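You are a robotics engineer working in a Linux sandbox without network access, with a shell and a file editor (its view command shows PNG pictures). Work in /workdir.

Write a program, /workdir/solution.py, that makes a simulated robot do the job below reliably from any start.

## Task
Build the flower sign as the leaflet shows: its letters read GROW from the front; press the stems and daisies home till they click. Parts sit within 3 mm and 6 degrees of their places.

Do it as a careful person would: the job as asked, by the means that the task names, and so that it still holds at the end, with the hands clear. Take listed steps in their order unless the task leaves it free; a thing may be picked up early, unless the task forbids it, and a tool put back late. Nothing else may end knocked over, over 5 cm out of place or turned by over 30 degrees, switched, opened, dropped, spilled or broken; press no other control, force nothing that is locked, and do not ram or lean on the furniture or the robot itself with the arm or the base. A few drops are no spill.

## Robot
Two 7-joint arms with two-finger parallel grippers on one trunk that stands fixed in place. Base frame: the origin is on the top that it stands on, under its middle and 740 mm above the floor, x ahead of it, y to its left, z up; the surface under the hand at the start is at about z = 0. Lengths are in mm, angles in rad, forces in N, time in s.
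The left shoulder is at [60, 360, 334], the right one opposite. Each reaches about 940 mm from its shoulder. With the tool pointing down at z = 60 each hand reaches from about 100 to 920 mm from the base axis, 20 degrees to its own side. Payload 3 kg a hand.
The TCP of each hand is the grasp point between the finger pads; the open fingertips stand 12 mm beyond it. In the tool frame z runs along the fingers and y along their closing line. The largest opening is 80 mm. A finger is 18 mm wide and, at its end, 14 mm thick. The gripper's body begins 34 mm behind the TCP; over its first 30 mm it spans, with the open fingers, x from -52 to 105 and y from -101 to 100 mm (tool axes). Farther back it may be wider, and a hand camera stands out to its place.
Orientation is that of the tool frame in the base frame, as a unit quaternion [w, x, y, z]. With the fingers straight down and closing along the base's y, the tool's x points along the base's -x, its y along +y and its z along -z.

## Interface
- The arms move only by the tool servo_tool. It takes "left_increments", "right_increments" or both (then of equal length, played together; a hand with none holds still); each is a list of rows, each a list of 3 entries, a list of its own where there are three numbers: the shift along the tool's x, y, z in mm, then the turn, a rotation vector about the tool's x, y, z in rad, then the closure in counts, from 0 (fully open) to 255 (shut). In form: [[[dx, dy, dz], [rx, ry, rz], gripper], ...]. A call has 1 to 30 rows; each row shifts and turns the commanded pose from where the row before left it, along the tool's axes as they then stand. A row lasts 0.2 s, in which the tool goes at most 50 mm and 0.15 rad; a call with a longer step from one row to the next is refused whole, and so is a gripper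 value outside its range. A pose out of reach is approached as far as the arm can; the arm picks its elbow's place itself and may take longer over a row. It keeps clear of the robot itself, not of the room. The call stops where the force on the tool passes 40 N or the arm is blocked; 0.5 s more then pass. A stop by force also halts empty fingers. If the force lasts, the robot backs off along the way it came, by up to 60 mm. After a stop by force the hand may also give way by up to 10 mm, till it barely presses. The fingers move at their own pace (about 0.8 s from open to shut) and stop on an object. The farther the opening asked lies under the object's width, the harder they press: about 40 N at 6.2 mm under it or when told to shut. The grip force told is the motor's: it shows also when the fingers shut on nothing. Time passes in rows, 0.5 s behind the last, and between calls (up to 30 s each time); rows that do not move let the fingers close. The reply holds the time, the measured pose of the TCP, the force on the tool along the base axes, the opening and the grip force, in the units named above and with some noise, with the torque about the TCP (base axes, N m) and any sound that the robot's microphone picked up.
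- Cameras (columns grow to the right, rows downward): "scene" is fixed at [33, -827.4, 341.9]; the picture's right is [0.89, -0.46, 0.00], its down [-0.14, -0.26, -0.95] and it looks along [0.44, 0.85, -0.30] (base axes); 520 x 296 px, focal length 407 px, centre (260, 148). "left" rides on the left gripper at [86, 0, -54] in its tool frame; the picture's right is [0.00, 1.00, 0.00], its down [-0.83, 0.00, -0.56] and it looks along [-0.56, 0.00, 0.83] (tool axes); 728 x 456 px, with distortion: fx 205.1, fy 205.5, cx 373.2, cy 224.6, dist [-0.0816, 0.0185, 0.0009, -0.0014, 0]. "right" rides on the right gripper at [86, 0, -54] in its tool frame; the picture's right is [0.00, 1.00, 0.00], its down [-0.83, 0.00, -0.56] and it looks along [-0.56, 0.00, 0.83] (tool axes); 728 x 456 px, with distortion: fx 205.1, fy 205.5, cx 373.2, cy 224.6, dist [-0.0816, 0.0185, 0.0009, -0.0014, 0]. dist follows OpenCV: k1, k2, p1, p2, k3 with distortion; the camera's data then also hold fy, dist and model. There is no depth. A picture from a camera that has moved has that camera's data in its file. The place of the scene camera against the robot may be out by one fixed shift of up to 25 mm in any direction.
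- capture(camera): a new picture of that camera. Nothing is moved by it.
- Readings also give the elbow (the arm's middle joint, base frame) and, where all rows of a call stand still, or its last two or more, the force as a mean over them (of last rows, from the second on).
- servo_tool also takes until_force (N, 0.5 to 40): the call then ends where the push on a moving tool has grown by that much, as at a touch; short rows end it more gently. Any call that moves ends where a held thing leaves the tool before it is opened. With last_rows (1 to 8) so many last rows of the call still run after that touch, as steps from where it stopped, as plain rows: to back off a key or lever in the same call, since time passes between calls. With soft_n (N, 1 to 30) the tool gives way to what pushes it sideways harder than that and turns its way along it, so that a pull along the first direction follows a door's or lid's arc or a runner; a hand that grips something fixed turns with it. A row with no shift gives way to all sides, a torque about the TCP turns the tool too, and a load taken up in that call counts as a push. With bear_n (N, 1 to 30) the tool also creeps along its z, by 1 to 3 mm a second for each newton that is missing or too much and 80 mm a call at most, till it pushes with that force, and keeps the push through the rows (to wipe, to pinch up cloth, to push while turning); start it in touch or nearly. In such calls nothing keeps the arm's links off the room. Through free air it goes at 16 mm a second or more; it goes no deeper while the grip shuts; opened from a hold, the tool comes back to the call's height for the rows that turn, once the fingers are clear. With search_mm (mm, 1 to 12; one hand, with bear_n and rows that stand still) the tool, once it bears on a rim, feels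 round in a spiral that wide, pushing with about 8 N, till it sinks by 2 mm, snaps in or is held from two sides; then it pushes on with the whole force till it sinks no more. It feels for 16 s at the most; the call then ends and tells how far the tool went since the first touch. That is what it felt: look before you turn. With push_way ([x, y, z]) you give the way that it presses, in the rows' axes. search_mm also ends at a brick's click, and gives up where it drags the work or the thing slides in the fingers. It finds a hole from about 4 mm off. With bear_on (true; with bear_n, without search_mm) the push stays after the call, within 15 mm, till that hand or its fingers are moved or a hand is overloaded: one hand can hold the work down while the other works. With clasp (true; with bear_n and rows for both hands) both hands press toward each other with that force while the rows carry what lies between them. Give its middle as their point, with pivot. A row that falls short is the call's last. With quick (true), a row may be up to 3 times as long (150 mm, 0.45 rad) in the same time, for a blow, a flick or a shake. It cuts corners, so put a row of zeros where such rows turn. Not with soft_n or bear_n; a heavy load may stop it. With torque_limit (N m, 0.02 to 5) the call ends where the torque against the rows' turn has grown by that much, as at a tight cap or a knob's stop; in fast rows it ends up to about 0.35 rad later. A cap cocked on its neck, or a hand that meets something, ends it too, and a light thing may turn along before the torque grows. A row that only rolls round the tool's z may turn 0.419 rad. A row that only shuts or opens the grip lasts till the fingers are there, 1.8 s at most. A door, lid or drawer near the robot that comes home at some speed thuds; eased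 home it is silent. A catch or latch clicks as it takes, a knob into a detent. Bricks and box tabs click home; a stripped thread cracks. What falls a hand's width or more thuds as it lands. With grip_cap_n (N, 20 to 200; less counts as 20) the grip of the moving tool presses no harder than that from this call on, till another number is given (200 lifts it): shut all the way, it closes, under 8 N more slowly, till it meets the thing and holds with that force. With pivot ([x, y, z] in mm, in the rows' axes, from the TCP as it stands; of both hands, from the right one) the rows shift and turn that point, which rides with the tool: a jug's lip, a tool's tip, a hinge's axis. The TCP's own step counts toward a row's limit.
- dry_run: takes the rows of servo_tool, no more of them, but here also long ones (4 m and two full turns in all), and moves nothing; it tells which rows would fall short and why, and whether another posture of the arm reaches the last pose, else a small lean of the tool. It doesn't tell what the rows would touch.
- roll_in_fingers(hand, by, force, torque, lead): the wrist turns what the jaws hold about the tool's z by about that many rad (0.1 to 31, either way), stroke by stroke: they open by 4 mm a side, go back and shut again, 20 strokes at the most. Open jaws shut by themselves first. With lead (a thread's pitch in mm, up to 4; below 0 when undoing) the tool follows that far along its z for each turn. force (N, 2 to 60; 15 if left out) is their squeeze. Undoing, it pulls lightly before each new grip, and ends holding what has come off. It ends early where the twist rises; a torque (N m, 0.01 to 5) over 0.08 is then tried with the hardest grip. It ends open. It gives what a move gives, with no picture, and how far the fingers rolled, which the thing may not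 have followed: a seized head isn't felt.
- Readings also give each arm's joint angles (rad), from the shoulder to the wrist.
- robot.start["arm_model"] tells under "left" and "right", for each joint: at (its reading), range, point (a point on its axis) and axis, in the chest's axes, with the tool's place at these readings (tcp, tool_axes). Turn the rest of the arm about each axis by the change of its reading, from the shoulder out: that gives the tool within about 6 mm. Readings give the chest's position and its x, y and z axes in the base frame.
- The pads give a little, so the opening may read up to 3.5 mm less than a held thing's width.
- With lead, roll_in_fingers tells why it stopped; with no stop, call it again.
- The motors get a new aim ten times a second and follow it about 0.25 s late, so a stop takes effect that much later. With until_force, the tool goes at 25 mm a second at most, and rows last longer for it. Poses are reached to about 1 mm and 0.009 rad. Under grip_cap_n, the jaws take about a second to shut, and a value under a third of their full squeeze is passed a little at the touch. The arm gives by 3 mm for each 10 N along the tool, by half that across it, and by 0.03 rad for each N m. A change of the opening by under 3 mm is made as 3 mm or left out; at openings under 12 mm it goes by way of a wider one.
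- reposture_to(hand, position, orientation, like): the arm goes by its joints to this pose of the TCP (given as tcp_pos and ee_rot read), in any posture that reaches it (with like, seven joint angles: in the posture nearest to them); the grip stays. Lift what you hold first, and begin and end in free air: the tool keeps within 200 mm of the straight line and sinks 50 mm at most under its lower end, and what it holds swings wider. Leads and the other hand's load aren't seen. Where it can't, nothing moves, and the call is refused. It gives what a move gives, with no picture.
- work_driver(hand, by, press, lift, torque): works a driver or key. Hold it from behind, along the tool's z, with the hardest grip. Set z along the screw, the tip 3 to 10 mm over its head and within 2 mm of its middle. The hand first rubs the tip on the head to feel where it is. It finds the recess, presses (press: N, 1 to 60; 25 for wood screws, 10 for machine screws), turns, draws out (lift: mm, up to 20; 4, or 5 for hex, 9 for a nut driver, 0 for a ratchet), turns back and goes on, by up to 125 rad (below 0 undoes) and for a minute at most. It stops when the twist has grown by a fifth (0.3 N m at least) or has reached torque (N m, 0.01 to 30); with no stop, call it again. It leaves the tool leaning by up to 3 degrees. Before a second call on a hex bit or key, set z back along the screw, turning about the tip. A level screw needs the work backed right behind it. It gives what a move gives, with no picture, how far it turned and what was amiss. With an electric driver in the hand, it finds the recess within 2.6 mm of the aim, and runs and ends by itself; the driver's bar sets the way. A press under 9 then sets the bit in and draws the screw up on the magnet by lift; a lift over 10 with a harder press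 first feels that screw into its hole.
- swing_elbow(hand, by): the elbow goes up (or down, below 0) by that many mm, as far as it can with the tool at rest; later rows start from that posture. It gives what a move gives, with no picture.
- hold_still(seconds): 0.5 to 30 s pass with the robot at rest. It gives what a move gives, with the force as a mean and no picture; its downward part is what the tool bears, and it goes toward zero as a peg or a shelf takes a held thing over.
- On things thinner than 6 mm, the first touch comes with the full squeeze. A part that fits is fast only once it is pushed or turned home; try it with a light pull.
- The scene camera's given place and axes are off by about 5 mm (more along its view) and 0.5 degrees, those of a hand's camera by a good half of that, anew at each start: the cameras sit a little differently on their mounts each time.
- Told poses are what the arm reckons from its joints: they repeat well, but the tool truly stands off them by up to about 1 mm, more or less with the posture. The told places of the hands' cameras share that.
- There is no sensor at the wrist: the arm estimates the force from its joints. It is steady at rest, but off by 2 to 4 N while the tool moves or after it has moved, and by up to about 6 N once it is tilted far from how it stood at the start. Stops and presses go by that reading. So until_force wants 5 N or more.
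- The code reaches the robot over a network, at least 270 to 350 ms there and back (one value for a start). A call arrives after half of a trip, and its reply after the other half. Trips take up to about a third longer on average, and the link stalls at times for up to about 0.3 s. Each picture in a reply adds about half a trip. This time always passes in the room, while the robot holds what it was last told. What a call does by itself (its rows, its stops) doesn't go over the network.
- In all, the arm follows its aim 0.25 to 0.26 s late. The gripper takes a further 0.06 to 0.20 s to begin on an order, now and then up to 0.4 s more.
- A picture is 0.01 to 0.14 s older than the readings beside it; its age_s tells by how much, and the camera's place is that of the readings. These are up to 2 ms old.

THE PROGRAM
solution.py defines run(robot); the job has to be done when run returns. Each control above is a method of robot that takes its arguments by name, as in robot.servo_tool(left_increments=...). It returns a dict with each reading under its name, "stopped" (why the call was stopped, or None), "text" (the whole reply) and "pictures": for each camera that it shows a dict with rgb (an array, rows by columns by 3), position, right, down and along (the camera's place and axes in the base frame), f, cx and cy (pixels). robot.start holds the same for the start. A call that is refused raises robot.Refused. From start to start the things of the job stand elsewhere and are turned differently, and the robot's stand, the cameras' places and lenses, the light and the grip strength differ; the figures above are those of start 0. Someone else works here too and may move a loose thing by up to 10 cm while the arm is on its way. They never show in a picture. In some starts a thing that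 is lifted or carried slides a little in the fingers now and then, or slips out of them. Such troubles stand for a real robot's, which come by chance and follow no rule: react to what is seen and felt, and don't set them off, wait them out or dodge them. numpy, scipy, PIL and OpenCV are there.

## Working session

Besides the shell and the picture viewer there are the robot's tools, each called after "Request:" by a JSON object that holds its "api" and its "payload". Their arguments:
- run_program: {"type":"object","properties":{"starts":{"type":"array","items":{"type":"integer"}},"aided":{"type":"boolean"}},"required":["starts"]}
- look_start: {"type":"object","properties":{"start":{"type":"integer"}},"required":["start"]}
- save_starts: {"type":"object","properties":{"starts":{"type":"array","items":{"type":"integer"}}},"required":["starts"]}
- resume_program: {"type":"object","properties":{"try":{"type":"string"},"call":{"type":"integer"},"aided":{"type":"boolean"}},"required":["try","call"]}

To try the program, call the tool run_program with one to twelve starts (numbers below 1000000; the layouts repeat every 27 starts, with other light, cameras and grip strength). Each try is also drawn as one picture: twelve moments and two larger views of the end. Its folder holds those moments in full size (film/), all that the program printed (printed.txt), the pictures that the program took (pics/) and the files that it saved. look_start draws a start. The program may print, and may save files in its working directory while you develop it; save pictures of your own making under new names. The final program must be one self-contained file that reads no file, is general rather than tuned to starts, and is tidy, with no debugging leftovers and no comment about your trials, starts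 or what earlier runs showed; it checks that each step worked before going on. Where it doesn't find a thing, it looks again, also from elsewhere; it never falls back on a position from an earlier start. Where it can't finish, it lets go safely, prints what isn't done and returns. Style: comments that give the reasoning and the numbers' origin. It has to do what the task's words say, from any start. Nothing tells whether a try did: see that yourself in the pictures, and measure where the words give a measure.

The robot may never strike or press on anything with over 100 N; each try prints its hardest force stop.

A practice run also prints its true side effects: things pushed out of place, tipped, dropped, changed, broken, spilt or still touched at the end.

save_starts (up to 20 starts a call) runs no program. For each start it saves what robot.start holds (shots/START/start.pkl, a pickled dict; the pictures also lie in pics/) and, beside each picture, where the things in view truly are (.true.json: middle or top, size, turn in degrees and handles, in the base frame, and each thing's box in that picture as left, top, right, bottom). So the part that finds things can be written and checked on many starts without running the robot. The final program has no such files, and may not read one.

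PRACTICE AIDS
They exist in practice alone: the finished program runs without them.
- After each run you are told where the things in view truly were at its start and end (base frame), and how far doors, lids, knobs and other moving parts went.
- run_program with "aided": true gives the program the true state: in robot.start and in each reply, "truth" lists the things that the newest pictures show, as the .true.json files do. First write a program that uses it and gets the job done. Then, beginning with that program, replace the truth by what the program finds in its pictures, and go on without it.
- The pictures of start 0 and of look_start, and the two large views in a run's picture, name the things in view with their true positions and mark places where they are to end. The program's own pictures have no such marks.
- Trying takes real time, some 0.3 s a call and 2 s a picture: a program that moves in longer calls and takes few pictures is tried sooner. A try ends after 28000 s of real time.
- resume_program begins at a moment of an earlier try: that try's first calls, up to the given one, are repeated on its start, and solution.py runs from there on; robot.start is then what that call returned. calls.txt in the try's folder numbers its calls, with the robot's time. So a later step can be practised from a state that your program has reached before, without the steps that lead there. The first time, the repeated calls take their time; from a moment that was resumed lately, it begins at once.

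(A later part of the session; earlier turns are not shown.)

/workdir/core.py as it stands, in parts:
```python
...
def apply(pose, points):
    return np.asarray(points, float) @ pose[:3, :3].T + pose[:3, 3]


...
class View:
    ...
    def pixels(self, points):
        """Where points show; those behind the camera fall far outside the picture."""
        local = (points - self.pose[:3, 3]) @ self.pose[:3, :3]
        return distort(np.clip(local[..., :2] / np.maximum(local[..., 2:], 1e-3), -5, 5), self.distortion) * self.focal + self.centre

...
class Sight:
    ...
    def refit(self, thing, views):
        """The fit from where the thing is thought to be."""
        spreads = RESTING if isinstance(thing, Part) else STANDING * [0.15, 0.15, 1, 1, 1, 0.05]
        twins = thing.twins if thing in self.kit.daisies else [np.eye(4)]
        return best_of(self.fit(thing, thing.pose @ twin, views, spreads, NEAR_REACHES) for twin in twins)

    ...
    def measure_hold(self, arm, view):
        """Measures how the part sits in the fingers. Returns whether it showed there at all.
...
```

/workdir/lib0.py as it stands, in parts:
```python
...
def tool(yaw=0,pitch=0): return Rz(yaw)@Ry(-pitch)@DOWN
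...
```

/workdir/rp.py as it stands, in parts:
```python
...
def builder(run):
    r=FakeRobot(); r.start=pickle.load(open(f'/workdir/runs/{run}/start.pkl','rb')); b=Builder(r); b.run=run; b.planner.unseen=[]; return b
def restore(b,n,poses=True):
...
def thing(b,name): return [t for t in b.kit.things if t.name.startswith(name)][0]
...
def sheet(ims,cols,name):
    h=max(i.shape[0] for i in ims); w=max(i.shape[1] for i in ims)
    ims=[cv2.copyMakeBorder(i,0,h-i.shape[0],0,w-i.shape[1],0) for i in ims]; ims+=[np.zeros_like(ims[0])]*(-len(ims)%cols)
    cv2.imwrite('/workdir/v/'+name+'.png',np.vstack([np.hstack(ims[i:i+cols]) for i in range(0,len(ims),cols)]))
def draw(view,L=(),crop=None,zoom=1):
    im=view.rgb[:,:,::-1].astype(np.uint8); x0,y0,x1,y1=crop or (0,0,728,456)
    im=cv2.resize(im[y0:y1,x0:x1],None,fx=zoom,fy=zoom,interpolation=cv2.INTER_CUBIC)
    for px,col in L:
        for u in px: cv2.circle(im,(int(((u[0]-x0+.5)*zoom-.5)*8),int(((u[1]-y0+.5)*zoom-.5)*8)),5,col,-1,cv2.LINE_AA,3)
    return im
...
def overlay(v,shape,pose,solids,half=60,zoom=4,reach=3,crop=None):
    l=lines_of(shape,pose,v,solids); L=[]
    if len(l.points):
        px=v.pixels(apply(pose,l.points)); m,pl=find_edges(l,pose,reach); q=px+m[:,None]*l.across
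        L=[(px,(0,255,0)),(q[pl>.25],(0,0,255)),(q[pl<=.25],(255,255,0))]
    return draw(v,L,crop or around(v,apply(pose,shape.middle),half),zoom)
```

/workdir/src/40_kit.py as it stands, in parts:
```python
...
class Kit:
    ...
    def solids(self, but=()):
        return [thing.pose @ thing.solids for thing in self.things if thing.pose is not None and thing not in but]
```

View /workdir/v/dips1.png

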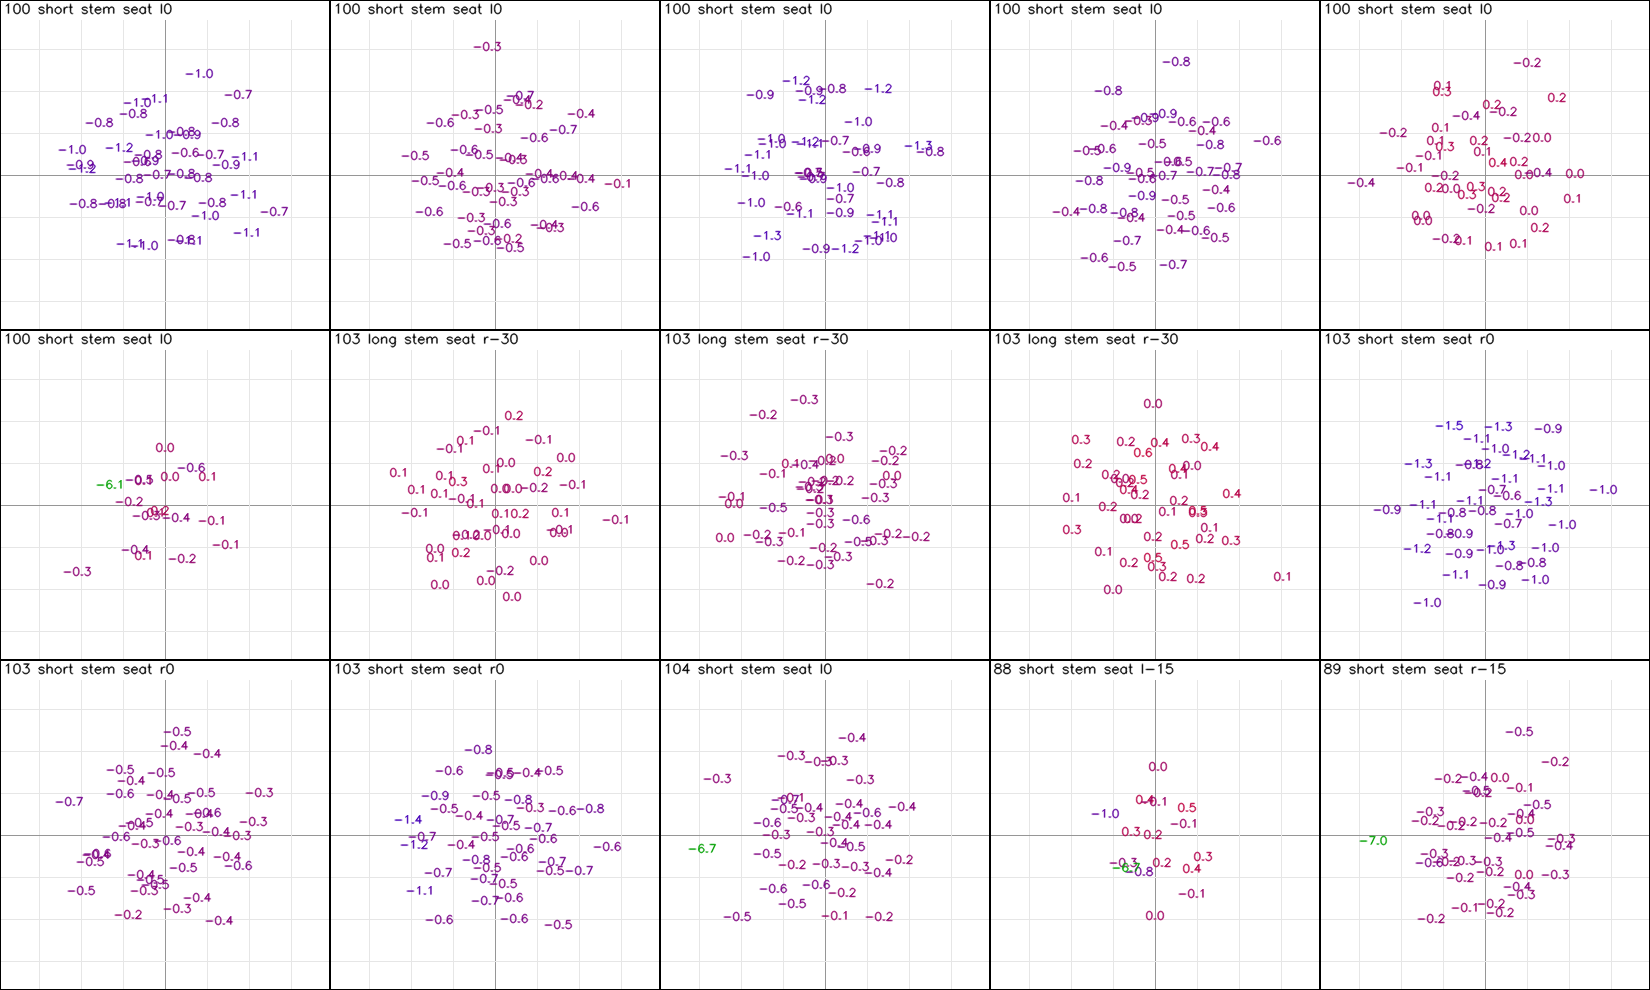

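View /workdir/v/dips.png

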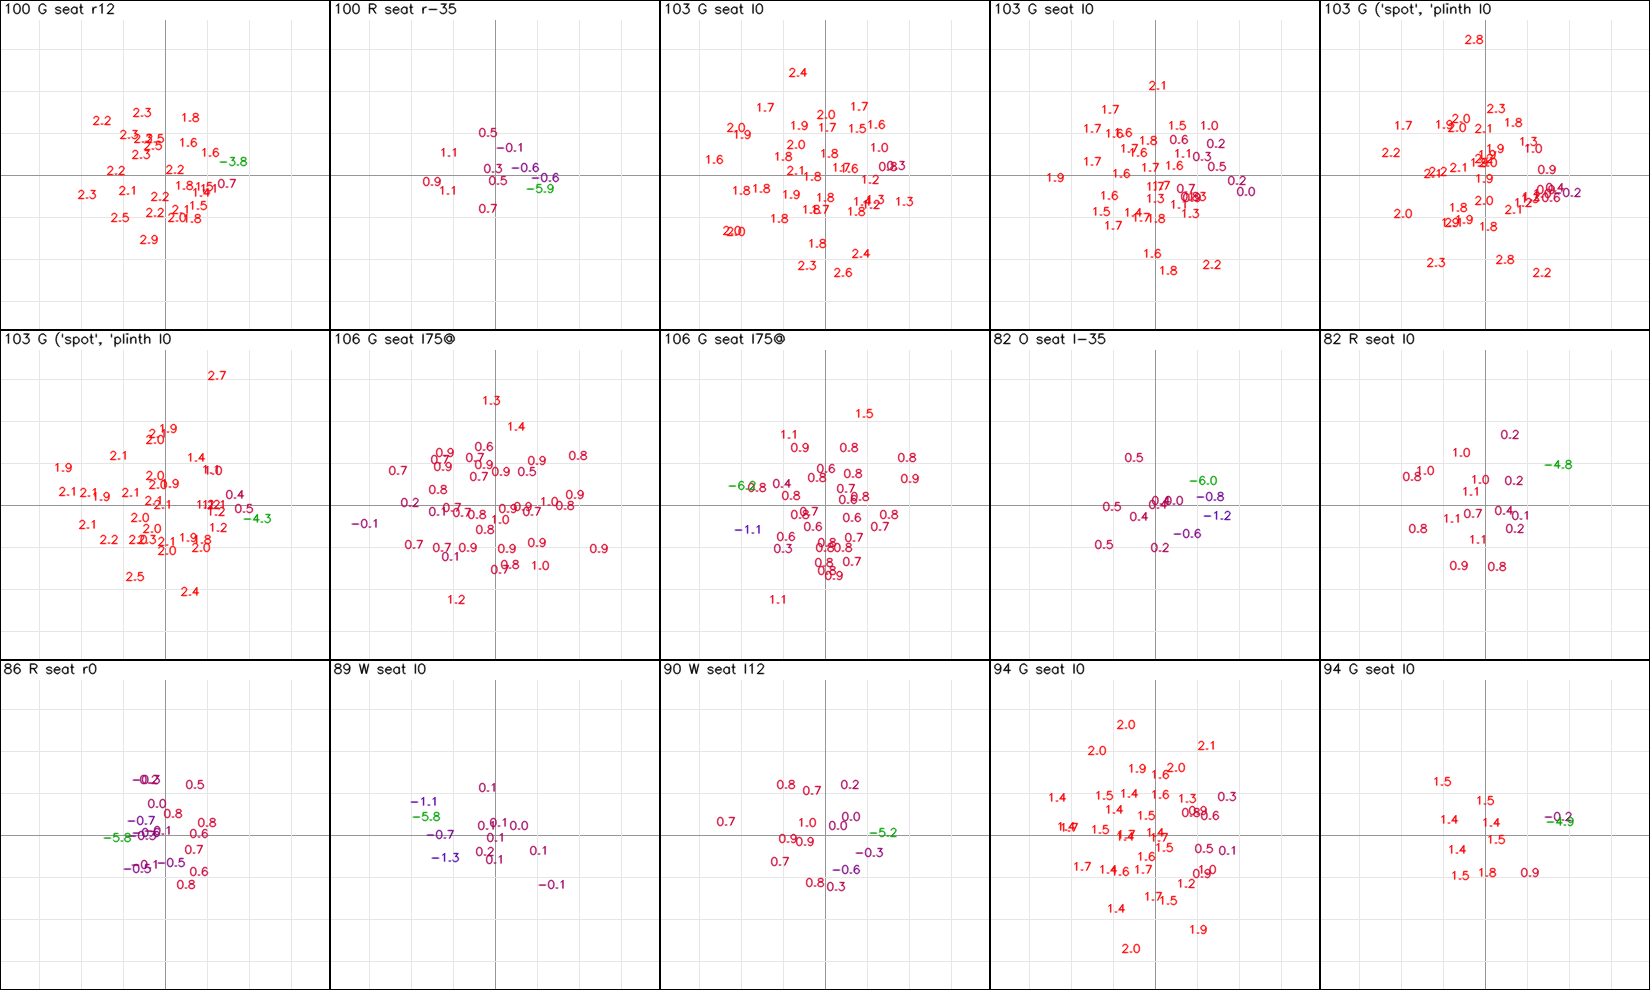

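```bash
cd /workdir; cat rp.py; cat lf.sh; ./lf.sh 028_start103 'TAKE long stem' 40 1 170 | grep -v dry
```

```text
"""offline replay of dev runs"""
import pickle,glob,time,sys,os
exec(''.join(open(f).read() for f in sorted(glob.glob('/workdir/src/[0-9]*.py'))))
np.set_printoptions(precision=2,suppress=True,linewidth=200)
class FakeRobot:
    class Refused(Exception): pass
def builder(run):
    r=FakeRobot(); r.start=pickle.load(open(f'/workdir/runs/{run}/start.pkl','rb')); b=Builder(r); b.run=run; b.planner.unseen=[]; return b
def restore(b,n,poses=True):
    st=pickle.load(open(f'/workdir/runs/{b.run}/view%03d.pkl'%n,'rb')); T={t.name:t for t in b.kit.things}
    for s,a in b.arms.items():
        for k,v in st['arms'][s].items(): setattr(a,k,v)
        a.part=a.part and T[a.part]
    if poses:
        for t in b.kit.things: t.pose=st['poses'][t.name]
        for p in b.kit.parts: p.fitted=p.name in st['fitted']
    v=View(st['pic'],b.arms[st['side']],b.sight.arms); v.st=st; v.n=n; return v
def nviews(run): return len(glob.glob(f'/workdir/runs/{run}/view*.pkl'))
def thing(b,name): return [t for t in b.kit.things if t.name.startswith(name)][0]
def desc(t): return '%s%s%.0f%s %.1f'%(t.side[0],'w' if t.grasp.width>50 else '',np.degrees(np.arcsin(t.grasp.pose[2,0])),'@' if abs(t.grasp.pose[0,3])>9 else '',t.cost)
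def sheet(ims,cols,name):
    h=max(i.shape[0] for i in ims); w=max(i.shape[1] for i in ims)
    ims=[cv2.copyMakeBorder(i,0,h-i.shape[0],0,w-i.shape[1],0) for i in ims]; ims+=[np.zeros_like(ims[0])]*(-len(ims)%cols)
    cv2.imwrite('/workdir/v/'+name+'.png',np.vstack([np.hstack(ims[i:i+cols]) for i in range(0,len(ims),cols)]))
def draw(view,L=(),crop=None,zoom=1):
    im=view.rgb[:,:,::-1].astype(np.uint8); x0,y0,x1,y1=crop or (0,0,728,456)
    im=cv2.resize(im[y0:y1,x0:x1],None,fx=zoom,fy=zoom,interpolation=cv2.INTER_CUBIC)
    for px,col in L:
        for u in px: cv2.circle(im,(int(((u[0]-x0+.5)*zoom-.5)*8),int(((u[1]-y0+.5)*zoom-.5)*8)),5,col,-1,cv2.LINE_AA,3)
    return im
def around(view,pt,half):
    c=view.pixels(np.array(pt)[None])[0]; x=int(np.clip(c[0]-half,0,728-2*half)); y=int(np.clip(c[1]-half,0,456-2*half)); return x,y,x+2*half,y+2*half
def overlay(v,shape,pose,solids,half=60,zoom=4,reach=3,crop=None):
    l=lines_of(shape,pose,v,solids); L=[]
    if len(l.points):
        px=v.pixels(apply(pose,l.points)); m,pl=find_edges(l,pose,reach); q=px+m[:,None]*l.across
        L=[(px,(0,255,0)),(q[pl>.25],(0,0,255)),(q[pl<=.25],(255,255,0))]
    return draw(v,L,crop or around(v,apply(pose,shape.middle),half),zoom)
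#!/bin/bash
# usage: lf.sh run 'start regex' nlines [occurrence] [width]
a=$(grep -n "$2" /workdir/runs/$1/log.txt | sed -n "${4:-1}p" | cut -d: -f1)
sed -n "$a,$((a+$3))p" /workdir/runs/$1/log.txt | sed "s/reposture_to {'hand': '\(.\)[a-z]*'} REFUSED.*/REF \1/; s/{'hand': '\(.\)[a-z]*'}/\1/; s/_increments//; s/until_force/uf/; s/ q \[[^]]*\]//; s/'stopped': .stopped in row [0-9]* ([a-z]* hand): the force on the tool changed[^}]*measured one./STOP/; s/'stopped': .stopped in row [0-9]* ([a-z]* hand): the force on the tool changed.*readings[^\"]*\"/STOP/; s/^ *//; s/  */ /g" | grep -v "dry . {'every\|^here" | cut -c1-${5:-170}
=== TAKE long stem r-30 cost 1.2 real 2315
station 0.5 opening +9 [-1.49 0.01 0.56 2.46 0.5 1.03 -2.48]
#764 1360.6 servo {'right': 1} [ 386.2 -312. 198.2] F [-0.3 0. -1.4] w 16.7 0.1 
#765 1363.3 repos r [ 359.1 -648. 186.5] F [-0.5 0. -1.3] w 16.7 0.0 dq 0.08 
#767 view066 right
refit long stem m 0.64 n 191 moved [ 0.2 1.9 -0.1] err [ 0.6 1.4 -0.6] tilt 0.0/0
#769 1369.1 servo {'right': 5, 'uf': 12} [ 357.8 -649.1 145.8] F [ 1. -0.2 -0.8] w 16.7 0.0 
#771 view067 right
refit long stem m 0.70 n 201 moved [ 0.7 2.6 -0.1] err [ 1.3 4. -0.6] tilt 0.1/0
#772 1373.0 servo {'right': 2, 'uf': 12} [ 359.5 -645.2 120.4] F [-0.9 -0.2 1.3] w 16.7 0.0 
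#774 view068 right
refit long stem m 0.64 n 209 moved [ 1.1 0.2 -0. ] err [ 2.4 4.1 -0.6] tilt 0.0/0
#775 1376.3 servo {'right': 1} [ 359.5 -645.2 120.4] F [-0.8 -0.3 1.4] w 7.2 37.5 
#776 1378.4 servo {'right': 6} [ 359.3 -648.1 186.8] F [-0.7 1. -0.9] w 7.2 38.2 
=== PUT long stem seat
station 0.7 opening +9 [-2.23 0.65 1.9 2.66 -0.53 1.36 -2.68]
#777 REF r
#778 1380.9 repos r [ 442.8 -639.7 315.9] F [-1.2 -1. -2.1] w 7.2 38.1 dq 0.11 
#779 1383.5 repos r [ 532.3 -600.1 423.7] F [-1.5 0.8 -2. ] w 7.2 38.0 dq 0.06 
#780 1386.4 repos r [ 331.9 -442.8 260.7] F [ 0.1 -1.4 -1.4] w 7.2 38.4 dq 0.07 
#781 1387.8 repos r [ 332.1 -443.3 190.9] F [ 0.3 1. -1.8] w 7.2 37.9 dq 0.04 
#783 view069 right
hold long stem True m [0.64 0.71] foot moved [-0.3 -0.3 0.2] pitch -0.1 err [-3.9 1.1 -0.1] tilt 0.3/0
refit plinth m 0.31 n 135 moved [-0.2 0.1 0. ] err [0.1 0.1 0. ] tilt 0.0/0 dyaw 0.5
#785 1393.9 servo {'right': 5, 'uf': 12} [ 303.2 -434.2 150.4] F [-0.1 -1.3 -1.9] w 7.2 38.3 
#787 view070 right
hold long stem True m [0.65 0.71] foot moved [-0.2 -0.3 0.1] pitch -0.1 err [-4.2 1.2 -0.5] tilt 0.3/0
refit plinth m 0.30 n 131 moved [ 0.3 -0. -0. ] err [0.5 0.1 0. ] tilt 0.0/0 dyaw 0.5
#788 1397.0 servo {'right': 1, 'uf': 12} [ 303.2 -434.3 144.3] F [ 0.3 -0.8 -1. ] w 7.2 38.0 
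#789 1399.7 servo {'right': 14, 'uf': 6} [ 303.6 -434.3 140.5] F [ 0.2 -1.1 -1. ] w 7.2 37.8 {'stopped': "stopped in row 9 (right hand): the force on the tool changed by 
DIP long stem x -0.40 y 0.04 z 15.1 of 15.0 stop 
#790 1401.0 servo {'right': 2} [ 303.8 -434.2 144.7] F [ 0.6 -1.2 -2.4] w 7.2 38.4 
#791 1402.2 servo {'right': 1, 'uf': 12} [ 303.8 -434.1 144.6] F [ 0.8 -1.1 -2.3] w 7.2 38.0 
#792 1404.8 servo {'right': 14, 'uf': 6} [ 303.7 -434.2 140.6] F [ 0.7 -0.8 -0.6] w 7.2 37.9 {'stopped': "stopped in row 9 (right hand): the force on the tool changed by 
DIP long stem x 0.65 y -0.21 z 15.2 of 15.0 stop 
#793 1406.0 servo {'right': 2} [ 303.3 -434.2 144.9] F [ 0. -1. -2.4] w 7.2 37.7 
#794 1407.1 servo {'right': 1, 'uf': 12} [ 303.3 -434.3 144.8] F [-0.7 -1. -2.7] w 7.2 38.0 
```

```bash
cd /workdir; cat src/65_view.py src/35_shapes.py
```

```text
# --------------------------------------------------------------------------------------------
# Pictures.
# --------------------------------------------------------------------------------------------

def box_ranges(eye, rays, solids):
    """How far each unit ray goes till it meets one of the boxes."""
    to_box = np.moveaxis(inv(solids)[:, :3], 1, 0)
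    start, way = (to_box @ [*eye, 1])[..., None], to_box[..., :3] @ rays.T + 1e-12
    middle, half = -start / way, 1 / np.abs(way)
    enter, leave = functools.reduce(np.maximum, middle - half), functools.reduce(np.minimum, middle + half)
    return np.where((enter < leave) & (enter > 0), enter, np.inf).min(axis=0, initial=np.inf)


def ball_ranges(eye, rays, balls):
    along = rays @ (balls[:, :3] - eye).T
    chord = balls[:, 3] ** 2 - norm(balls[:, :3] - eye) ** 2 + along ** 2
    return np.where((chord > 0) & (along > 0), along - np.sqrt(np.abs(chord)), np.inf).min(axis=1)


def sample(image, pixels):
    flat = pixels.reshape(-1, pixels.shape[-2] or 1, 2).astype(np.float32)
    values = cv2.remap(image, flat, None, cv2.INTER_LINEAR, borderMode=cv2.BORDER_REPLICATE) if flat.size else np.zeros(0)
    return values.reshape(pixels.shape[:-1] + image.shape[2:])


def distort(flat, distortion):
    k1, k2, p1, p2, k3 = distortion
    r = dot(flat, flat)[..., None]
    return flat * (1 + r * (k1 + r * (k2 + r * k3)) + 2 * flat @ [[p2], [p1]]) + r * [p2, p1]


@functools.lru_cache
def ray_table(size, focal, centre, distortion):
    """The ray through each pixel, in the camera's axes."""
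    flat = aim = (np.stack(np.meshgrid(*map(np.arange, size)), axis=-1) - centre) / focal
    for _ in range(12):
        flat = flat + 0.7 * (aim - distort(flat, distortion))
    return np.pad(flat, ((0, 0), (0, 0), (0, 1)), constant_values=1).astype(np.float32)


def chroma(rgb):
    logs = np.log(rgb + 8)  # the 8 keeps the grain of dark places from counting
    return logs[..., ::2] - logs[..., 1:2]


class View:
    """A picture from a hand's camera, with the robot as it then stood."""

    def __init__(self, picture, arm, arms):
        self.arm, self.tool, self.opening = arm, arm.pose, arm.opening
        self.rgb = picture["rgb"].astype(np.float32)
        self.focal = np.array([picture["f"], picture["fy"]])
        self.centre = np.array([picture["cx"], picture["cy"]])
        self.distortion = picture["dist"]
        self.size = np.array(self.rgb.shape[1::-1])
        self.ray_table = ray_table(*map(tuple, (self.size, self.focal, self.centre, self.distortion)))
        self.balls = np.concatenate([limb_balls(a.side, link_frames(a.side, a.posture))[0, LINK <= (5 if a is arm else 7)]
                                     for a in arms]) + [0, 0, 0, 10]
        self.solids = np.concatenate([FIXED[1:], FEET, arm.pose @ hand_boxes(arm.opening)[[0, 5, 6, 7, 8]]]
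                                     + [a.pose @ hand_boxes(a.opening) for a in arms if a is not arm])
        self.balance()

    def balance(self):
        """Takes the exposure from the table top, and the camera's colour cast from it and the wood.

        Glare moves those two colours opposite ways, so it cancels in their mean.
        """
        pixels = np.stack(np.meshgrid(np.arange(4, self.size[0], 5), np.arange(4, 300, 5)), axis=-1).reshape(-1, 2)
        rays, eye = self.rays(pixels), self.pose[:3, 3]
        spots = eye - rays * eye[2] / np.minimum(rays[:, 2:], -1e-3)
        rgb = self.rgb[pixels[:, 1], pixels[:, 0]]
        casts = chroma(rgb) - np.array([COLOURS["table"], COLOURS["wood"]])[:, None]
        table, wood = (norm(spots - [280, 0, 0]) < 600) & (norm(casts - self.arm.cast) < 0.17)
        self.brightness = np.median(rgb[table if table.sum() > 200 else ...].max(axis=1))
        if table.sum() > 800 and wood.sum() > 80:
            self.arm.cast = (np.median(casts[0, table], axis=0) + np.median(casts[1, wood], axis=0)) / 2
        self.cast = self.arm.cast.astype(np.float32)

    def chances(self, rgb, shade=0.0):
        """For each pixel value the chance of each of the COLOURS; shade is that of grey being white."""
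        tint = chroma(rgb) - self.cast
        along, across = tint @ HUES.T - DEPTHS, tint @ (HUES[:, ::-1] * np.float32([1, -1])).T
        off = (along / SPREAD_ALONG) ** 2 + (across / SPREAD_ACROSS) ** 2
        near = 1 / (1 + off / 8)
        odds = np.square(np.square(near)) * near / (SPREAD_ALONG * SPREAD_ACROSS)
        light = functools.reduce(np.maximum, np.moveaxis(rgb, -1, 0)) / self.brightness
        odds[..., COLOUR_NUMBER["dark"]] /= 1 + (light / 0.75) ** 8
        chances = odds / (odds @ np.ones((len(COLOURS), 1), np.float32) + 0.5)
        chances[..., COLOUR_NUMBER["white"]] *= 1 - (1 - shade) / (1 + (light / 0.8) ** 6)
        for name, likes in BLURS_INTO.items():
            chances[..., COLOUR_NUMBER[name]] += sum(share * chances[..., COLOUR_NUMBER[like]] for like, share in likes.items())
        return chances

    def colour_maps(self):
        return np.moveaxis(200 * self.chances(cv2.GaussianBlur(self.rgb, (0, 0), 0.6)), 2, 0).astype(np.uint8)

    @property
    def pose(self):
        """The camera is taken to ride on the told tool, so that errors of that pose cancel in moves."""
        return self.tool @ self.arm.mount @ self.arm.camera_error

    def pixels(self, points):
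        """Where points show; those behind the camera fall far outside the picture."""
        local = (points - self.pose[:3, 3]) @ self.pose[:3, :3]
        return distort(np.clip(local[..., :2] / np.maximum(local[..., 2:], 1e-3), -5, 5), self.distortion) * self.focal + self.centre

    def rays(self, pixels):
        return unit(sample(self.ray_table, pixels)) @ self.pose[:3, :3].T

    def frames(self, pixels, border=4):
        inside = np.abs(pixels - (self.size - 1) / 2) < self.size / 2 - border
        return inside[..., 0] & inside[..., 1]

    def free_range(self, rays, solids):
        eye = self.pose[:3, 3]
        return np.minimum(box_ranges(eye, rays, np.concatenate([self.solids, *solids])), ball_ranges(eye, rays, self.balls))

    def coarse_sight(self):
        """The rays through every third pixel, and how far the robot lets them go."""
        pixels = np.stack(np.meshgrid(*[np.arange(1, size, 3) for size in self.size]), axis=-1)
        rays = self.rays(pixels)
        return rays, np.array([self.free_range(row, []) for row in rays])

    def range_map(self, solids):
        rays, ranges = self.coarse_sight
        for solid in solids:
            ranges = np.minimum(ranges, box_ranges(self.pose[:3, 3], rays.reshape(-1, 3), solid).reshape(ranges.shape))
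        return cv2.resize(np.minimum(ranges, 1e4).astype(np.float32), tuple(self.size), interpolation=cv2.INTER_NEAREST)


# Points on the lines that a shape should show: where they are on it, the direction across the
# line in the picture, and the colours' numbers behind and ahead in that direction (-1: background).
Lines = namedtuple("Lines", "view points across behind ahead")


def lines_of(shape, pose, view, solids, most=240):
    """The shape's outline and colour borders, as far as the robot and the solids leave them in view."""
    eye = apply(inv(pose), view.pose[:3, 3])
    facing = dot(shape.normals, eye - shape.triangles[:, 0]) > 0
    a, b = shape.line_faces.T
    shown = (facing[a] != facing[b]) | (facing[a] & shape.differ(a, b))
    points = shape.line_points[shown]
    pixels = view.pixels(apply(pose, points))
    steps = view.pixels(apply(pose, points + shape.line_steps[shown])) - pixels
    run = np.cumsum(np.append(0, np.minimum(norm(steps), 10) * view.frames(pixels)))[1:]
    total = run.max(initial=0)
    chosen = np.unique(np.searchsorted(run, np.arange(0.5, total, max(1.5, total / most))))
    points, pixels, across = points[chosen], pixels[chosen], unit(steps[chosen]) @ [[0, -1], [1, 0]]
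    ranges = norm(points - eye)
    sides = np.array([-across, across])
    faces, far = shape.first_hits(eye, view.rays(pixels + 0.6 * sides).reshape(-1, 3) @ pose[:3, :3])
    free = view.free_range(view.rays(pixels + 1.5 * sides).reshape(-1, 3), solids)
    faces, far, free = (values.reshape(2, -1) for values in (faces, far, free))
    good = np.all((far > 0.9 * ranges) & (free > 0.985 * ranges - 1), axis=0) & np.any(far < 1.1 * ranges, axis=0)
    good &= shape.differ(*faces) | (np.minimum(*faces) < 0)
    return Lines(view, points[good], across[good], *np.append(shape.colours, -1)[faces[:, good]])


# --------------------------------------------------------------------------------------------
# Shapes, for comparing with pictures. A loft is a row of rings of points, closed at both ends,
# with a colour for the first end, for each span between rings and for the last end.
# --------------------------------------------------------------------------------------------

# Colours as the logs of red / green and blue / green, against grey; read off pictures of the kit.
# Shade and glare move a colour toward grey, so it spreads along that way more than across it.
COLOURS = {"table": (-0.16, 0.22), "blue": (-0.29, 0.28), "green": (-0.37, -0.14), "leaf": (-0.47, -0.42),
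           "pink": (0.37, 0.12), "purple": (0.25, 0.46), "yellow": (0.11, -0.58), "amber": (0.21, -0.82),
           "wood": (0.25, -0.28), "clay": (0.54, -0.30), "white": (0.01, -0.01), "dark": (0.24, -0.10)}
# The pictures blur colour more than brightness: what thin or small patches may be taken for.
BLURS_INTO = {"leaf": {"green": 1.0, "yellow": 0.6}, "amber": {"yellow": 1.0, "wood": 0.6}, "clay": {"dark": 0.4, "pink": 0.3},
               "wood": {"yellow": 0.3, "clay": 0.3}}
COLOUR_NUMBER = {name: i for i, name in enumerate(COLOURS)}
HUES = unit(np.array(list(COLOURS.values()), np.float32))
DEPTHS = norm(np.array(list(COLOURS.values()), np.float32))
SPREAD_ALONG = np.where(np.array(list(COLOURS)) == "table", 0.05, 0.06 + 0.1 * DEPTHS).astype(np.float32)
SPREAD_ACROSS = np.where(np.isin(list(COLOURS), ("table", "blue")), 0.03, 0.045 + 0.03 * DEPTHS).astype(np.float32)
PROBES = 100


def loft(rings, *colours):
    return np.array(rings, float), list(colours) if len(colours) > 1 else list(colours) * (len(rings) + 1)


def moved(pose, body):
    return apply(pose, body[0]), body[1]


def lathe(profile, *colours, sides=32):
    """A round body from points (r, z)."""
    return loft([(spins(sides) @ [r, 0, z, 1])[:, :3] for r, z in profile], *colours)


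def block(x0, x1, y0, y1, z0, z1, *colours):
    return loft([[(x0, y0, z), (x1, y0, z), (x1, y1, z), (x0, y1, z)] for z in (z0, z1)], *colours)


def stroke(sections, colour):
    """A letter's stroke from its sections, each an outer and an inner point (x, z, x, z)."""
    y = LETTER_DEPTH / 2
    return loft([[(a, -y, b), (a, y, b), (c, y, d), (c, -y, d)] for a, b, c, d in sections], colour)


def bend(x, z, first, last):
    """Sections round a corner, from and to so many degrees: 20 mm outer radius, 16 mm of stroke."""
    return [(x + 20 * np.cos(a), z + 20 * np.sin(a), x + 4 * np.cos(a), z + 4 * np.sin(a))
            for a in np.radians(np.linspace(first, last, 7))]


class Shape:
    """Triangles, points along the edges that may show as lines, and probes spread over the skin.

    On an angular shape the light also brings out sharp edges between faces of one colour.
    """

    def __init__(self, *lofts, angular=False):
        self.lofts, self.angular = lofts, angular
        corners, faces, colours = [], [], []
        for rings, names in lofts:
            number = len(corners) + np.arange(rings[..., 0].size).reshape(rings.shape[:2])
            beside = np.roll(number, -1, axis=1)
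            spans = [np.column_stack([np.full(len(number[0]) - 2, number[0, 0]), number[0, 2:], number[0, 1:-1]])]
            spans += [np.concatenate([np.column_stack([a, b, d]), np.column_stack([a, d, c])])
                      for a, b, c, d in zip(number, beside, number[1:], beside[1:])]
            spans += [(spans[0] + number[-1, 0] - number[0, 0])[:, ::-1]]
            corners += list(rings.reshape(-1, 3))
            inside_out = np.linalg.det(np.array(corners)[np.concatenate(spans)]).sum() < 0
            for span, name in zip(spans, names):
                faces += list(span[:, ::-1] if inside_out else span)
                colours += [COLOUR_NUMBER[name]] * len(span)
        corners, faces = np.array(corners), np.array(faces)
        self.triangles = corners[faces]
        self.colours = np.array(colours)
        areas = np.cross(self.triangles[:, 1] - self.triangles[:, 0], self.triangles[:, 2] - self.triangles[:, 0]) / 2
        self.normals = unit(areas)
        self.middle = (corners.min(axis=0) + corners.max(axis=0)) / 2
        self.radius = norm(corners - self.middle).max()

        sides = np.sort(np.stack([faces, np.roll(faces, 1, axis=1)], axis=2).reshape(-1, 2), axis=1)
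        order = np.lexsort(sides.T)
        ends, pairs = corners[sides[order[::2]]], order.reshape(-1, 2) // 3
        bent = (dot(*self.normals[pairs.T]) < 0.999) | np.not_equal(*self.colours[pairs.T])
        ends, pairs = ends[bent], pairs[bent]
        counts = np.ceil(norm(ends[:, 1] - ends[:, 0]) / max(1.0, self.radius / 100) + 1e-6).astype(int)
        self.line_faces = np.repeat(pairs, counts, axis=0)
        self.line_steps = np.repeat((ends[:, 1] - ends[:, 0]) / counts[:, None], counts, axis=0)
        along = np.concatenate([np.arange(count) + 0.5 for count in counts])[:, None]
        self.line_points = np.repeat(ends[:, 0], counts, axis=0) + along * self.line_steps

        share = np.cumsum(norm(areas))
        self.probe_faces = np.searchsorted(share, (np.arange(PROBES) + 0.5) / PROBES * share[-1])
        mix = np.random.default_rng(0).dirichlet(np.ones(3), PROBES)
        self.probes = (mix[:, None] @ self.triangles[self.probe_faces])[:, 0]

    def differ(self, a, b):
        """Whether the faces of these numbers look different."""
        return (self.colours[a] != self.colours[b]) | (self.angular & (dot(self.normals[a], self.normals[b]) < 0.6))

    def first_hits(self, eye, rays):
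        """For each unit ray from the eye the face that it meets first (-1: none) and how far off."""
        facing = np.nonzero(dot(self.normals, eye - self.triangles[:, 0]) > 0)[0]
        spokes = (self.triangles[facing] - eye).astype(np.float32)
        walls = np.cross(spokes, np.roll(spokes, 1, axis=1))
        rays = rays.astype(np.float32)
        inside = (rays @ walls[:, 0].T >= 0) & (rays @ walls[:, 1].T >= 0) & (rays @ walls[:, 2].T >= 0)
        ray, face = np.nonzero(inside)
        normals = self.normals[facing[face]]
        far = dot(spokes[face, 0], normals) / np.minimum(dot(rays[ray], normals), -1e-9)
        order = np.argsort(-far)  # so that the nearest is written last
        hits, ranges = np.full(len(rays), -1), np.full(len(rays), np.inf)
        hits[ray[order]], ranges[ray[order]] = facing[face[order]], far[order]
        return hits, ranges
```

```bash
cd /workdir; cat > t50.py <<'E'
from rp import *
run=sys.argv[1]; name=sys.argv[2]; b=builder(run); ims=[]
for n in map(int,sys.argv[3:]):
    v=restore(b,n); p=thing(b,name)
    if v.arm.part is p: b.sight.measure_hold(v.arm,v); pose=v.tool@v.arm.hold
    else: pose=b.sight.refit(p,[v]).pose
    so=b.sight.solids(p)
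    pts=v.pixels(apply(pose,np.array([[0,0,0],[0,0,p.solids[0,2,2]*2]])))
    cr=int(pts[0,0]-22),max(0,int(pts[:,1].min()-15)),int(pts[0,0]+22),min(456,int(pts[:,1].max()+20))
    ims+=[draw(v,[],cr,4),overlay(v,p.shape,pose,so,crop=cr,zoom=4)]
sheet(ims,len(ims),'a')
E
python3 t50.py 028_start103 'long stem' 66 67 68 69 70
```

```text
(no output)
```

View /workdir/v/a.png

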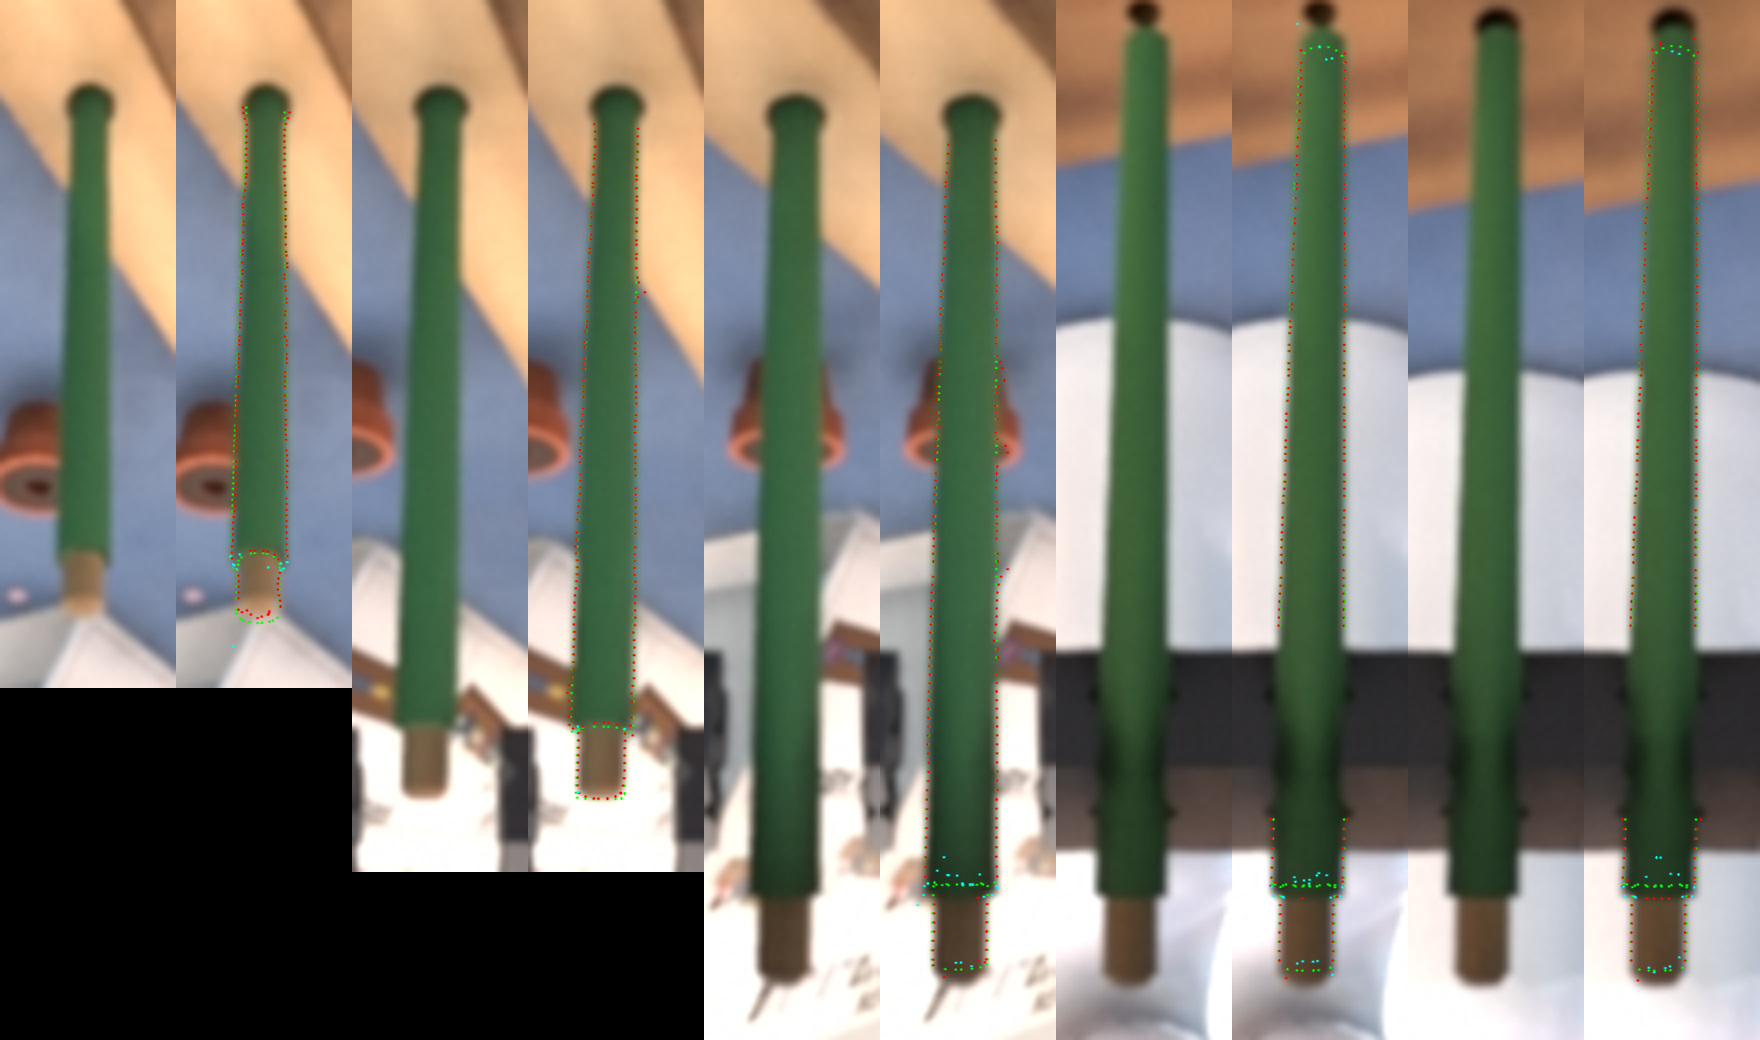

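```bash
cd /workdir; ./lf.sh 028_start103 'TAKE G' 32 1 150 | grep -v dry;  ./lf.sh 028_start94 'TAKE G' 30 1 150 | grep -E 'view|refit|hold'; ./lf.sh 028_start106 'TAKE G' 30 2 150 | grep -E 'view|refit|hold'
```

```text
=== TAKE G l0 cost 0.9 real 431
station 0.4 opening +9 [-0.08 -0.54 1.41 2.81 0.95 0.68 -1.17]
#35 141.1 servo {'left': 1} [ 86.8 42.6 1025. ] F [ 0.5 -1.5 2.2] w 27.2 0.1 
#36 143.1 repos r [208.3 36.1 425. ] F [ 0.4 -1. -1.8] w 80.0 0.0 dq 0.03 
#37 146.7 repos r [ 171.3 -61.8 1024.6] F [-0.1 3.1 -0.1] w 80.0 0.0 dq 0.11 
#38 149.5 repos l [ 33.7 396.8 1209.3] F [ 0.6 -1. 3.9] w 27.2 0.1 dq 0.12 
#39 151.6 repos l [-398.3 571.5 1116.2] F [ 0.2 -0.2 3.3] w 27.2 0.0 dq 0.01 
#40 154.5 repos l [ 78.3 79.4 1036.6] F [ 1. -0.6 3. ] w 27.2 0.0 dq 0.01 
#41 157.5 repos l [212.5 48.2 392.3] F [ 0.5 -1.1 0.9] w 27.2 0.1 dq 0.01 
#42 159.7 repos l [212.1 48. 132.1] F [ 1.1 -0.2 0.2] w 27.2 0.2 dq 0.06 
#44 view008 left
refit G m 0.43 n 101 moved [0.5 1.6 0. ] err [0.4 0.7 0.2] tilt 0.8/2 dyaw -0.3
#46 163.8 servo {'left': 2, 'uf': 12} [212.4 49.4 112.2] F [ 1.4 -0.6 0.7] w 27.2 0.0 
#48 view009 left
refit G m 0.44 n 95 moved [-0.4 -0.6 0.1] err [0. 0.1 0.2] tilt 0.8/2 dyaw -0.4
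#49 167.6 servo {'left': 2, 'uf': 12} [211.8 48.6 87.2] F [ 0.8 -1.1 0.5] w 27.2 0.1 
#51 view010 left
refit G m 0.41 n 89 moved [-0.1 0.6 0.1] err [-0.1 0.6 0.3] tilt 0.7/2 dyaw -0.2
#52 170.8 servo {'left': 1} [211.7 48.6 87.2] F [ 0.7 -0.8 1.1] w 17.6 38.0 
#53 172.7 servo {'left': 5} [211.5 47.9 132.4] F [ 0. -0.3 -2.3] w 17.6 38.1 
=== PUT G seat
station 0.5 opening +9 [ 1.08 0.99 0.22 1.05 -0.21 1.12 -0.26]
#54 175.6 repos r [ 378.3 -370. 1024.6] F [-3.1 2.1 2. ] w 80.0 0.0 dq 0.05 
#55 177.8 repos l [212.3 47.5 392.5] F [ 1.2 -1.6 -1.3] w 17.6 38.0 dq 0.01 
#56 180.4 repos l [ 300.9 -176. 428.5] F [-0.2 0. -0.3] w 17.6 37.8 dq 0.07 
#57 182.9 repos l [ 331.6 -368.7 139.5] F [ 1.5 -1. 0.5] w 17.6 37.4 dq 0.02 
#59 view011 left
hold G True m [0.48 0.54] foot moved [ 0. 0.1 -0.2] pitch 0.4 err [0.4 1. 1.5] tilt 0.5/1 dyaw 0.3
refit plinth m 0.72 n 208 moved [0.8 1. 0. ] err [-0. 0.2 -0. ] tilt 0.0/0 dyaw 0.4
#61 188.3 servo {'left': 4, 'uf': 12} [ 302. -365.6 115.3] F [ 1. -1. -0.1] w 17.6 38.3 
#45 view009 left
refit G m 0.57 n 101 moved [ 0.3 -0.6 0.1] err [ 0.2 -0.9 0.2] tilt 0.8/2 dyaw -0.2
#49 view010 left
refit G m 0.54 n 103 moved [-0.2 -0. 0.1] err [-0. -0.9 0.3] tilt 1.1/2 dyaw 0.2
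#52 view011 left
refit G m 0.62 n 91 moved [ 0.3 -0.1 0.1] err [ 0.3 -1.1 0.4] tilt 1.4/2 dyaw 0.2
#59 view012 left
hold G True m [0.58 0.66] foot moved [ 3.9 0.2 -1.7] pitch 2.2 err [ 0.1 -1.5 2.5] tilt 2.0/0 dyaw -0.4
refit plinth m 0.75 n 197 moved [0.4 0.2 0. ] err [-0.5 -0.1 -0. ] tilt 0.0/0 dyaw -0.3
#63 view013 left
hold G True m [0.67 0.68] foot moved [-0. 0. 0.] pitch -0.0 err [-0.4 -2. 1.8] tilt 0.6/2 dyaw -0.5
refit plinth m 0.72 n 177 moved [-0.5 -0.3 0. ] err [-1. -0.3 -0. ] tilt 0.0/0 dyaw -0.4
#166 view025 left
refit G m 0.42 n 96 moved [-1. -0. -0.] err [-1.6 -0.6 0. ] tilt 0.2/2 dyaw 3.0
#170 view026 left
refit G m 0.65 n 86 moved [ 1.1 -0.2 0.2] err [-0.5 -0.8 0.2] tilt 0.2/2 dyaw -0.1
#173 view027 left
refit G m 0.65 n 87 moved [ 0.1 -0.3 0.2] err [-0.3 -1. 0.3] tilt 0.2/2 dyaw -0.3
#179 view028 left
hold G True m [0.7 0.72] foot moved [ 0.4 -0. 0.1] pitch 0.3 err [0.1 0.3 0.6] tilt 0.3/2 dyaw -0.0
refit plinth m 0.62 n 53 moved [0.3 1.1 0. ] err [-0.4 -0.3 0. ] tilt 0.0/0 dyaw 0.1
#183 view029 left
hold G True m [0.74 0.75] foot moved [ 0.4 -0. 0.1] pitch 0.3 err [-0.1 0.8 1.1] tilt 0.2/2 dyaw -0.0
refit plinth m 0.69 n 69 moved [-0.7 -0.3 0. ] err [-1.1 -0.6 0. ] tilt 0.0/0 dyaw 0.1
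```

```bash
cd /workdir; cat > t51.py <<'E'
from rp import *
ims=[]
for a in sys.argv[1:]:
  run,name,ns=a.split(':'); b=builder('028_start'+run)
  for n in map(int,ns.split(',')):
    v=restore(b,n); p=thing(b,name)
    if v.arm.part is p: b.sight.measure_hold(v.arm,v); pose=v.tool@v.arm.hold
    else: pose=b.sight.refit(p,[v]).pose
    so=b.sight.solids(p)
    pts=v.pixels(apply(pose,p.shape.triangles.reshape(-1,3)))
    cr=max(0,int(pts[:,0].min()-8)),max(0,int(pts[:,1].min()-15)),int(pts[:,0].max()+8),min(456,int(pts[:,1].max()+8))
    ims+=[draw(v,[],cr,4),overlay(v,p.shape,pose,so,crop=cr,zoom=4)]
h=max(i.shape[0] for i in ims)
cv2.imwrite('v/a.png',np.hstack([cv2.copyMakeBorder(i,0,h-i.shape[0],0,2,0) for i in ims]))
E
python3 t51.py 103:G:10,12 94:G:13
```

```text
(no output)
```

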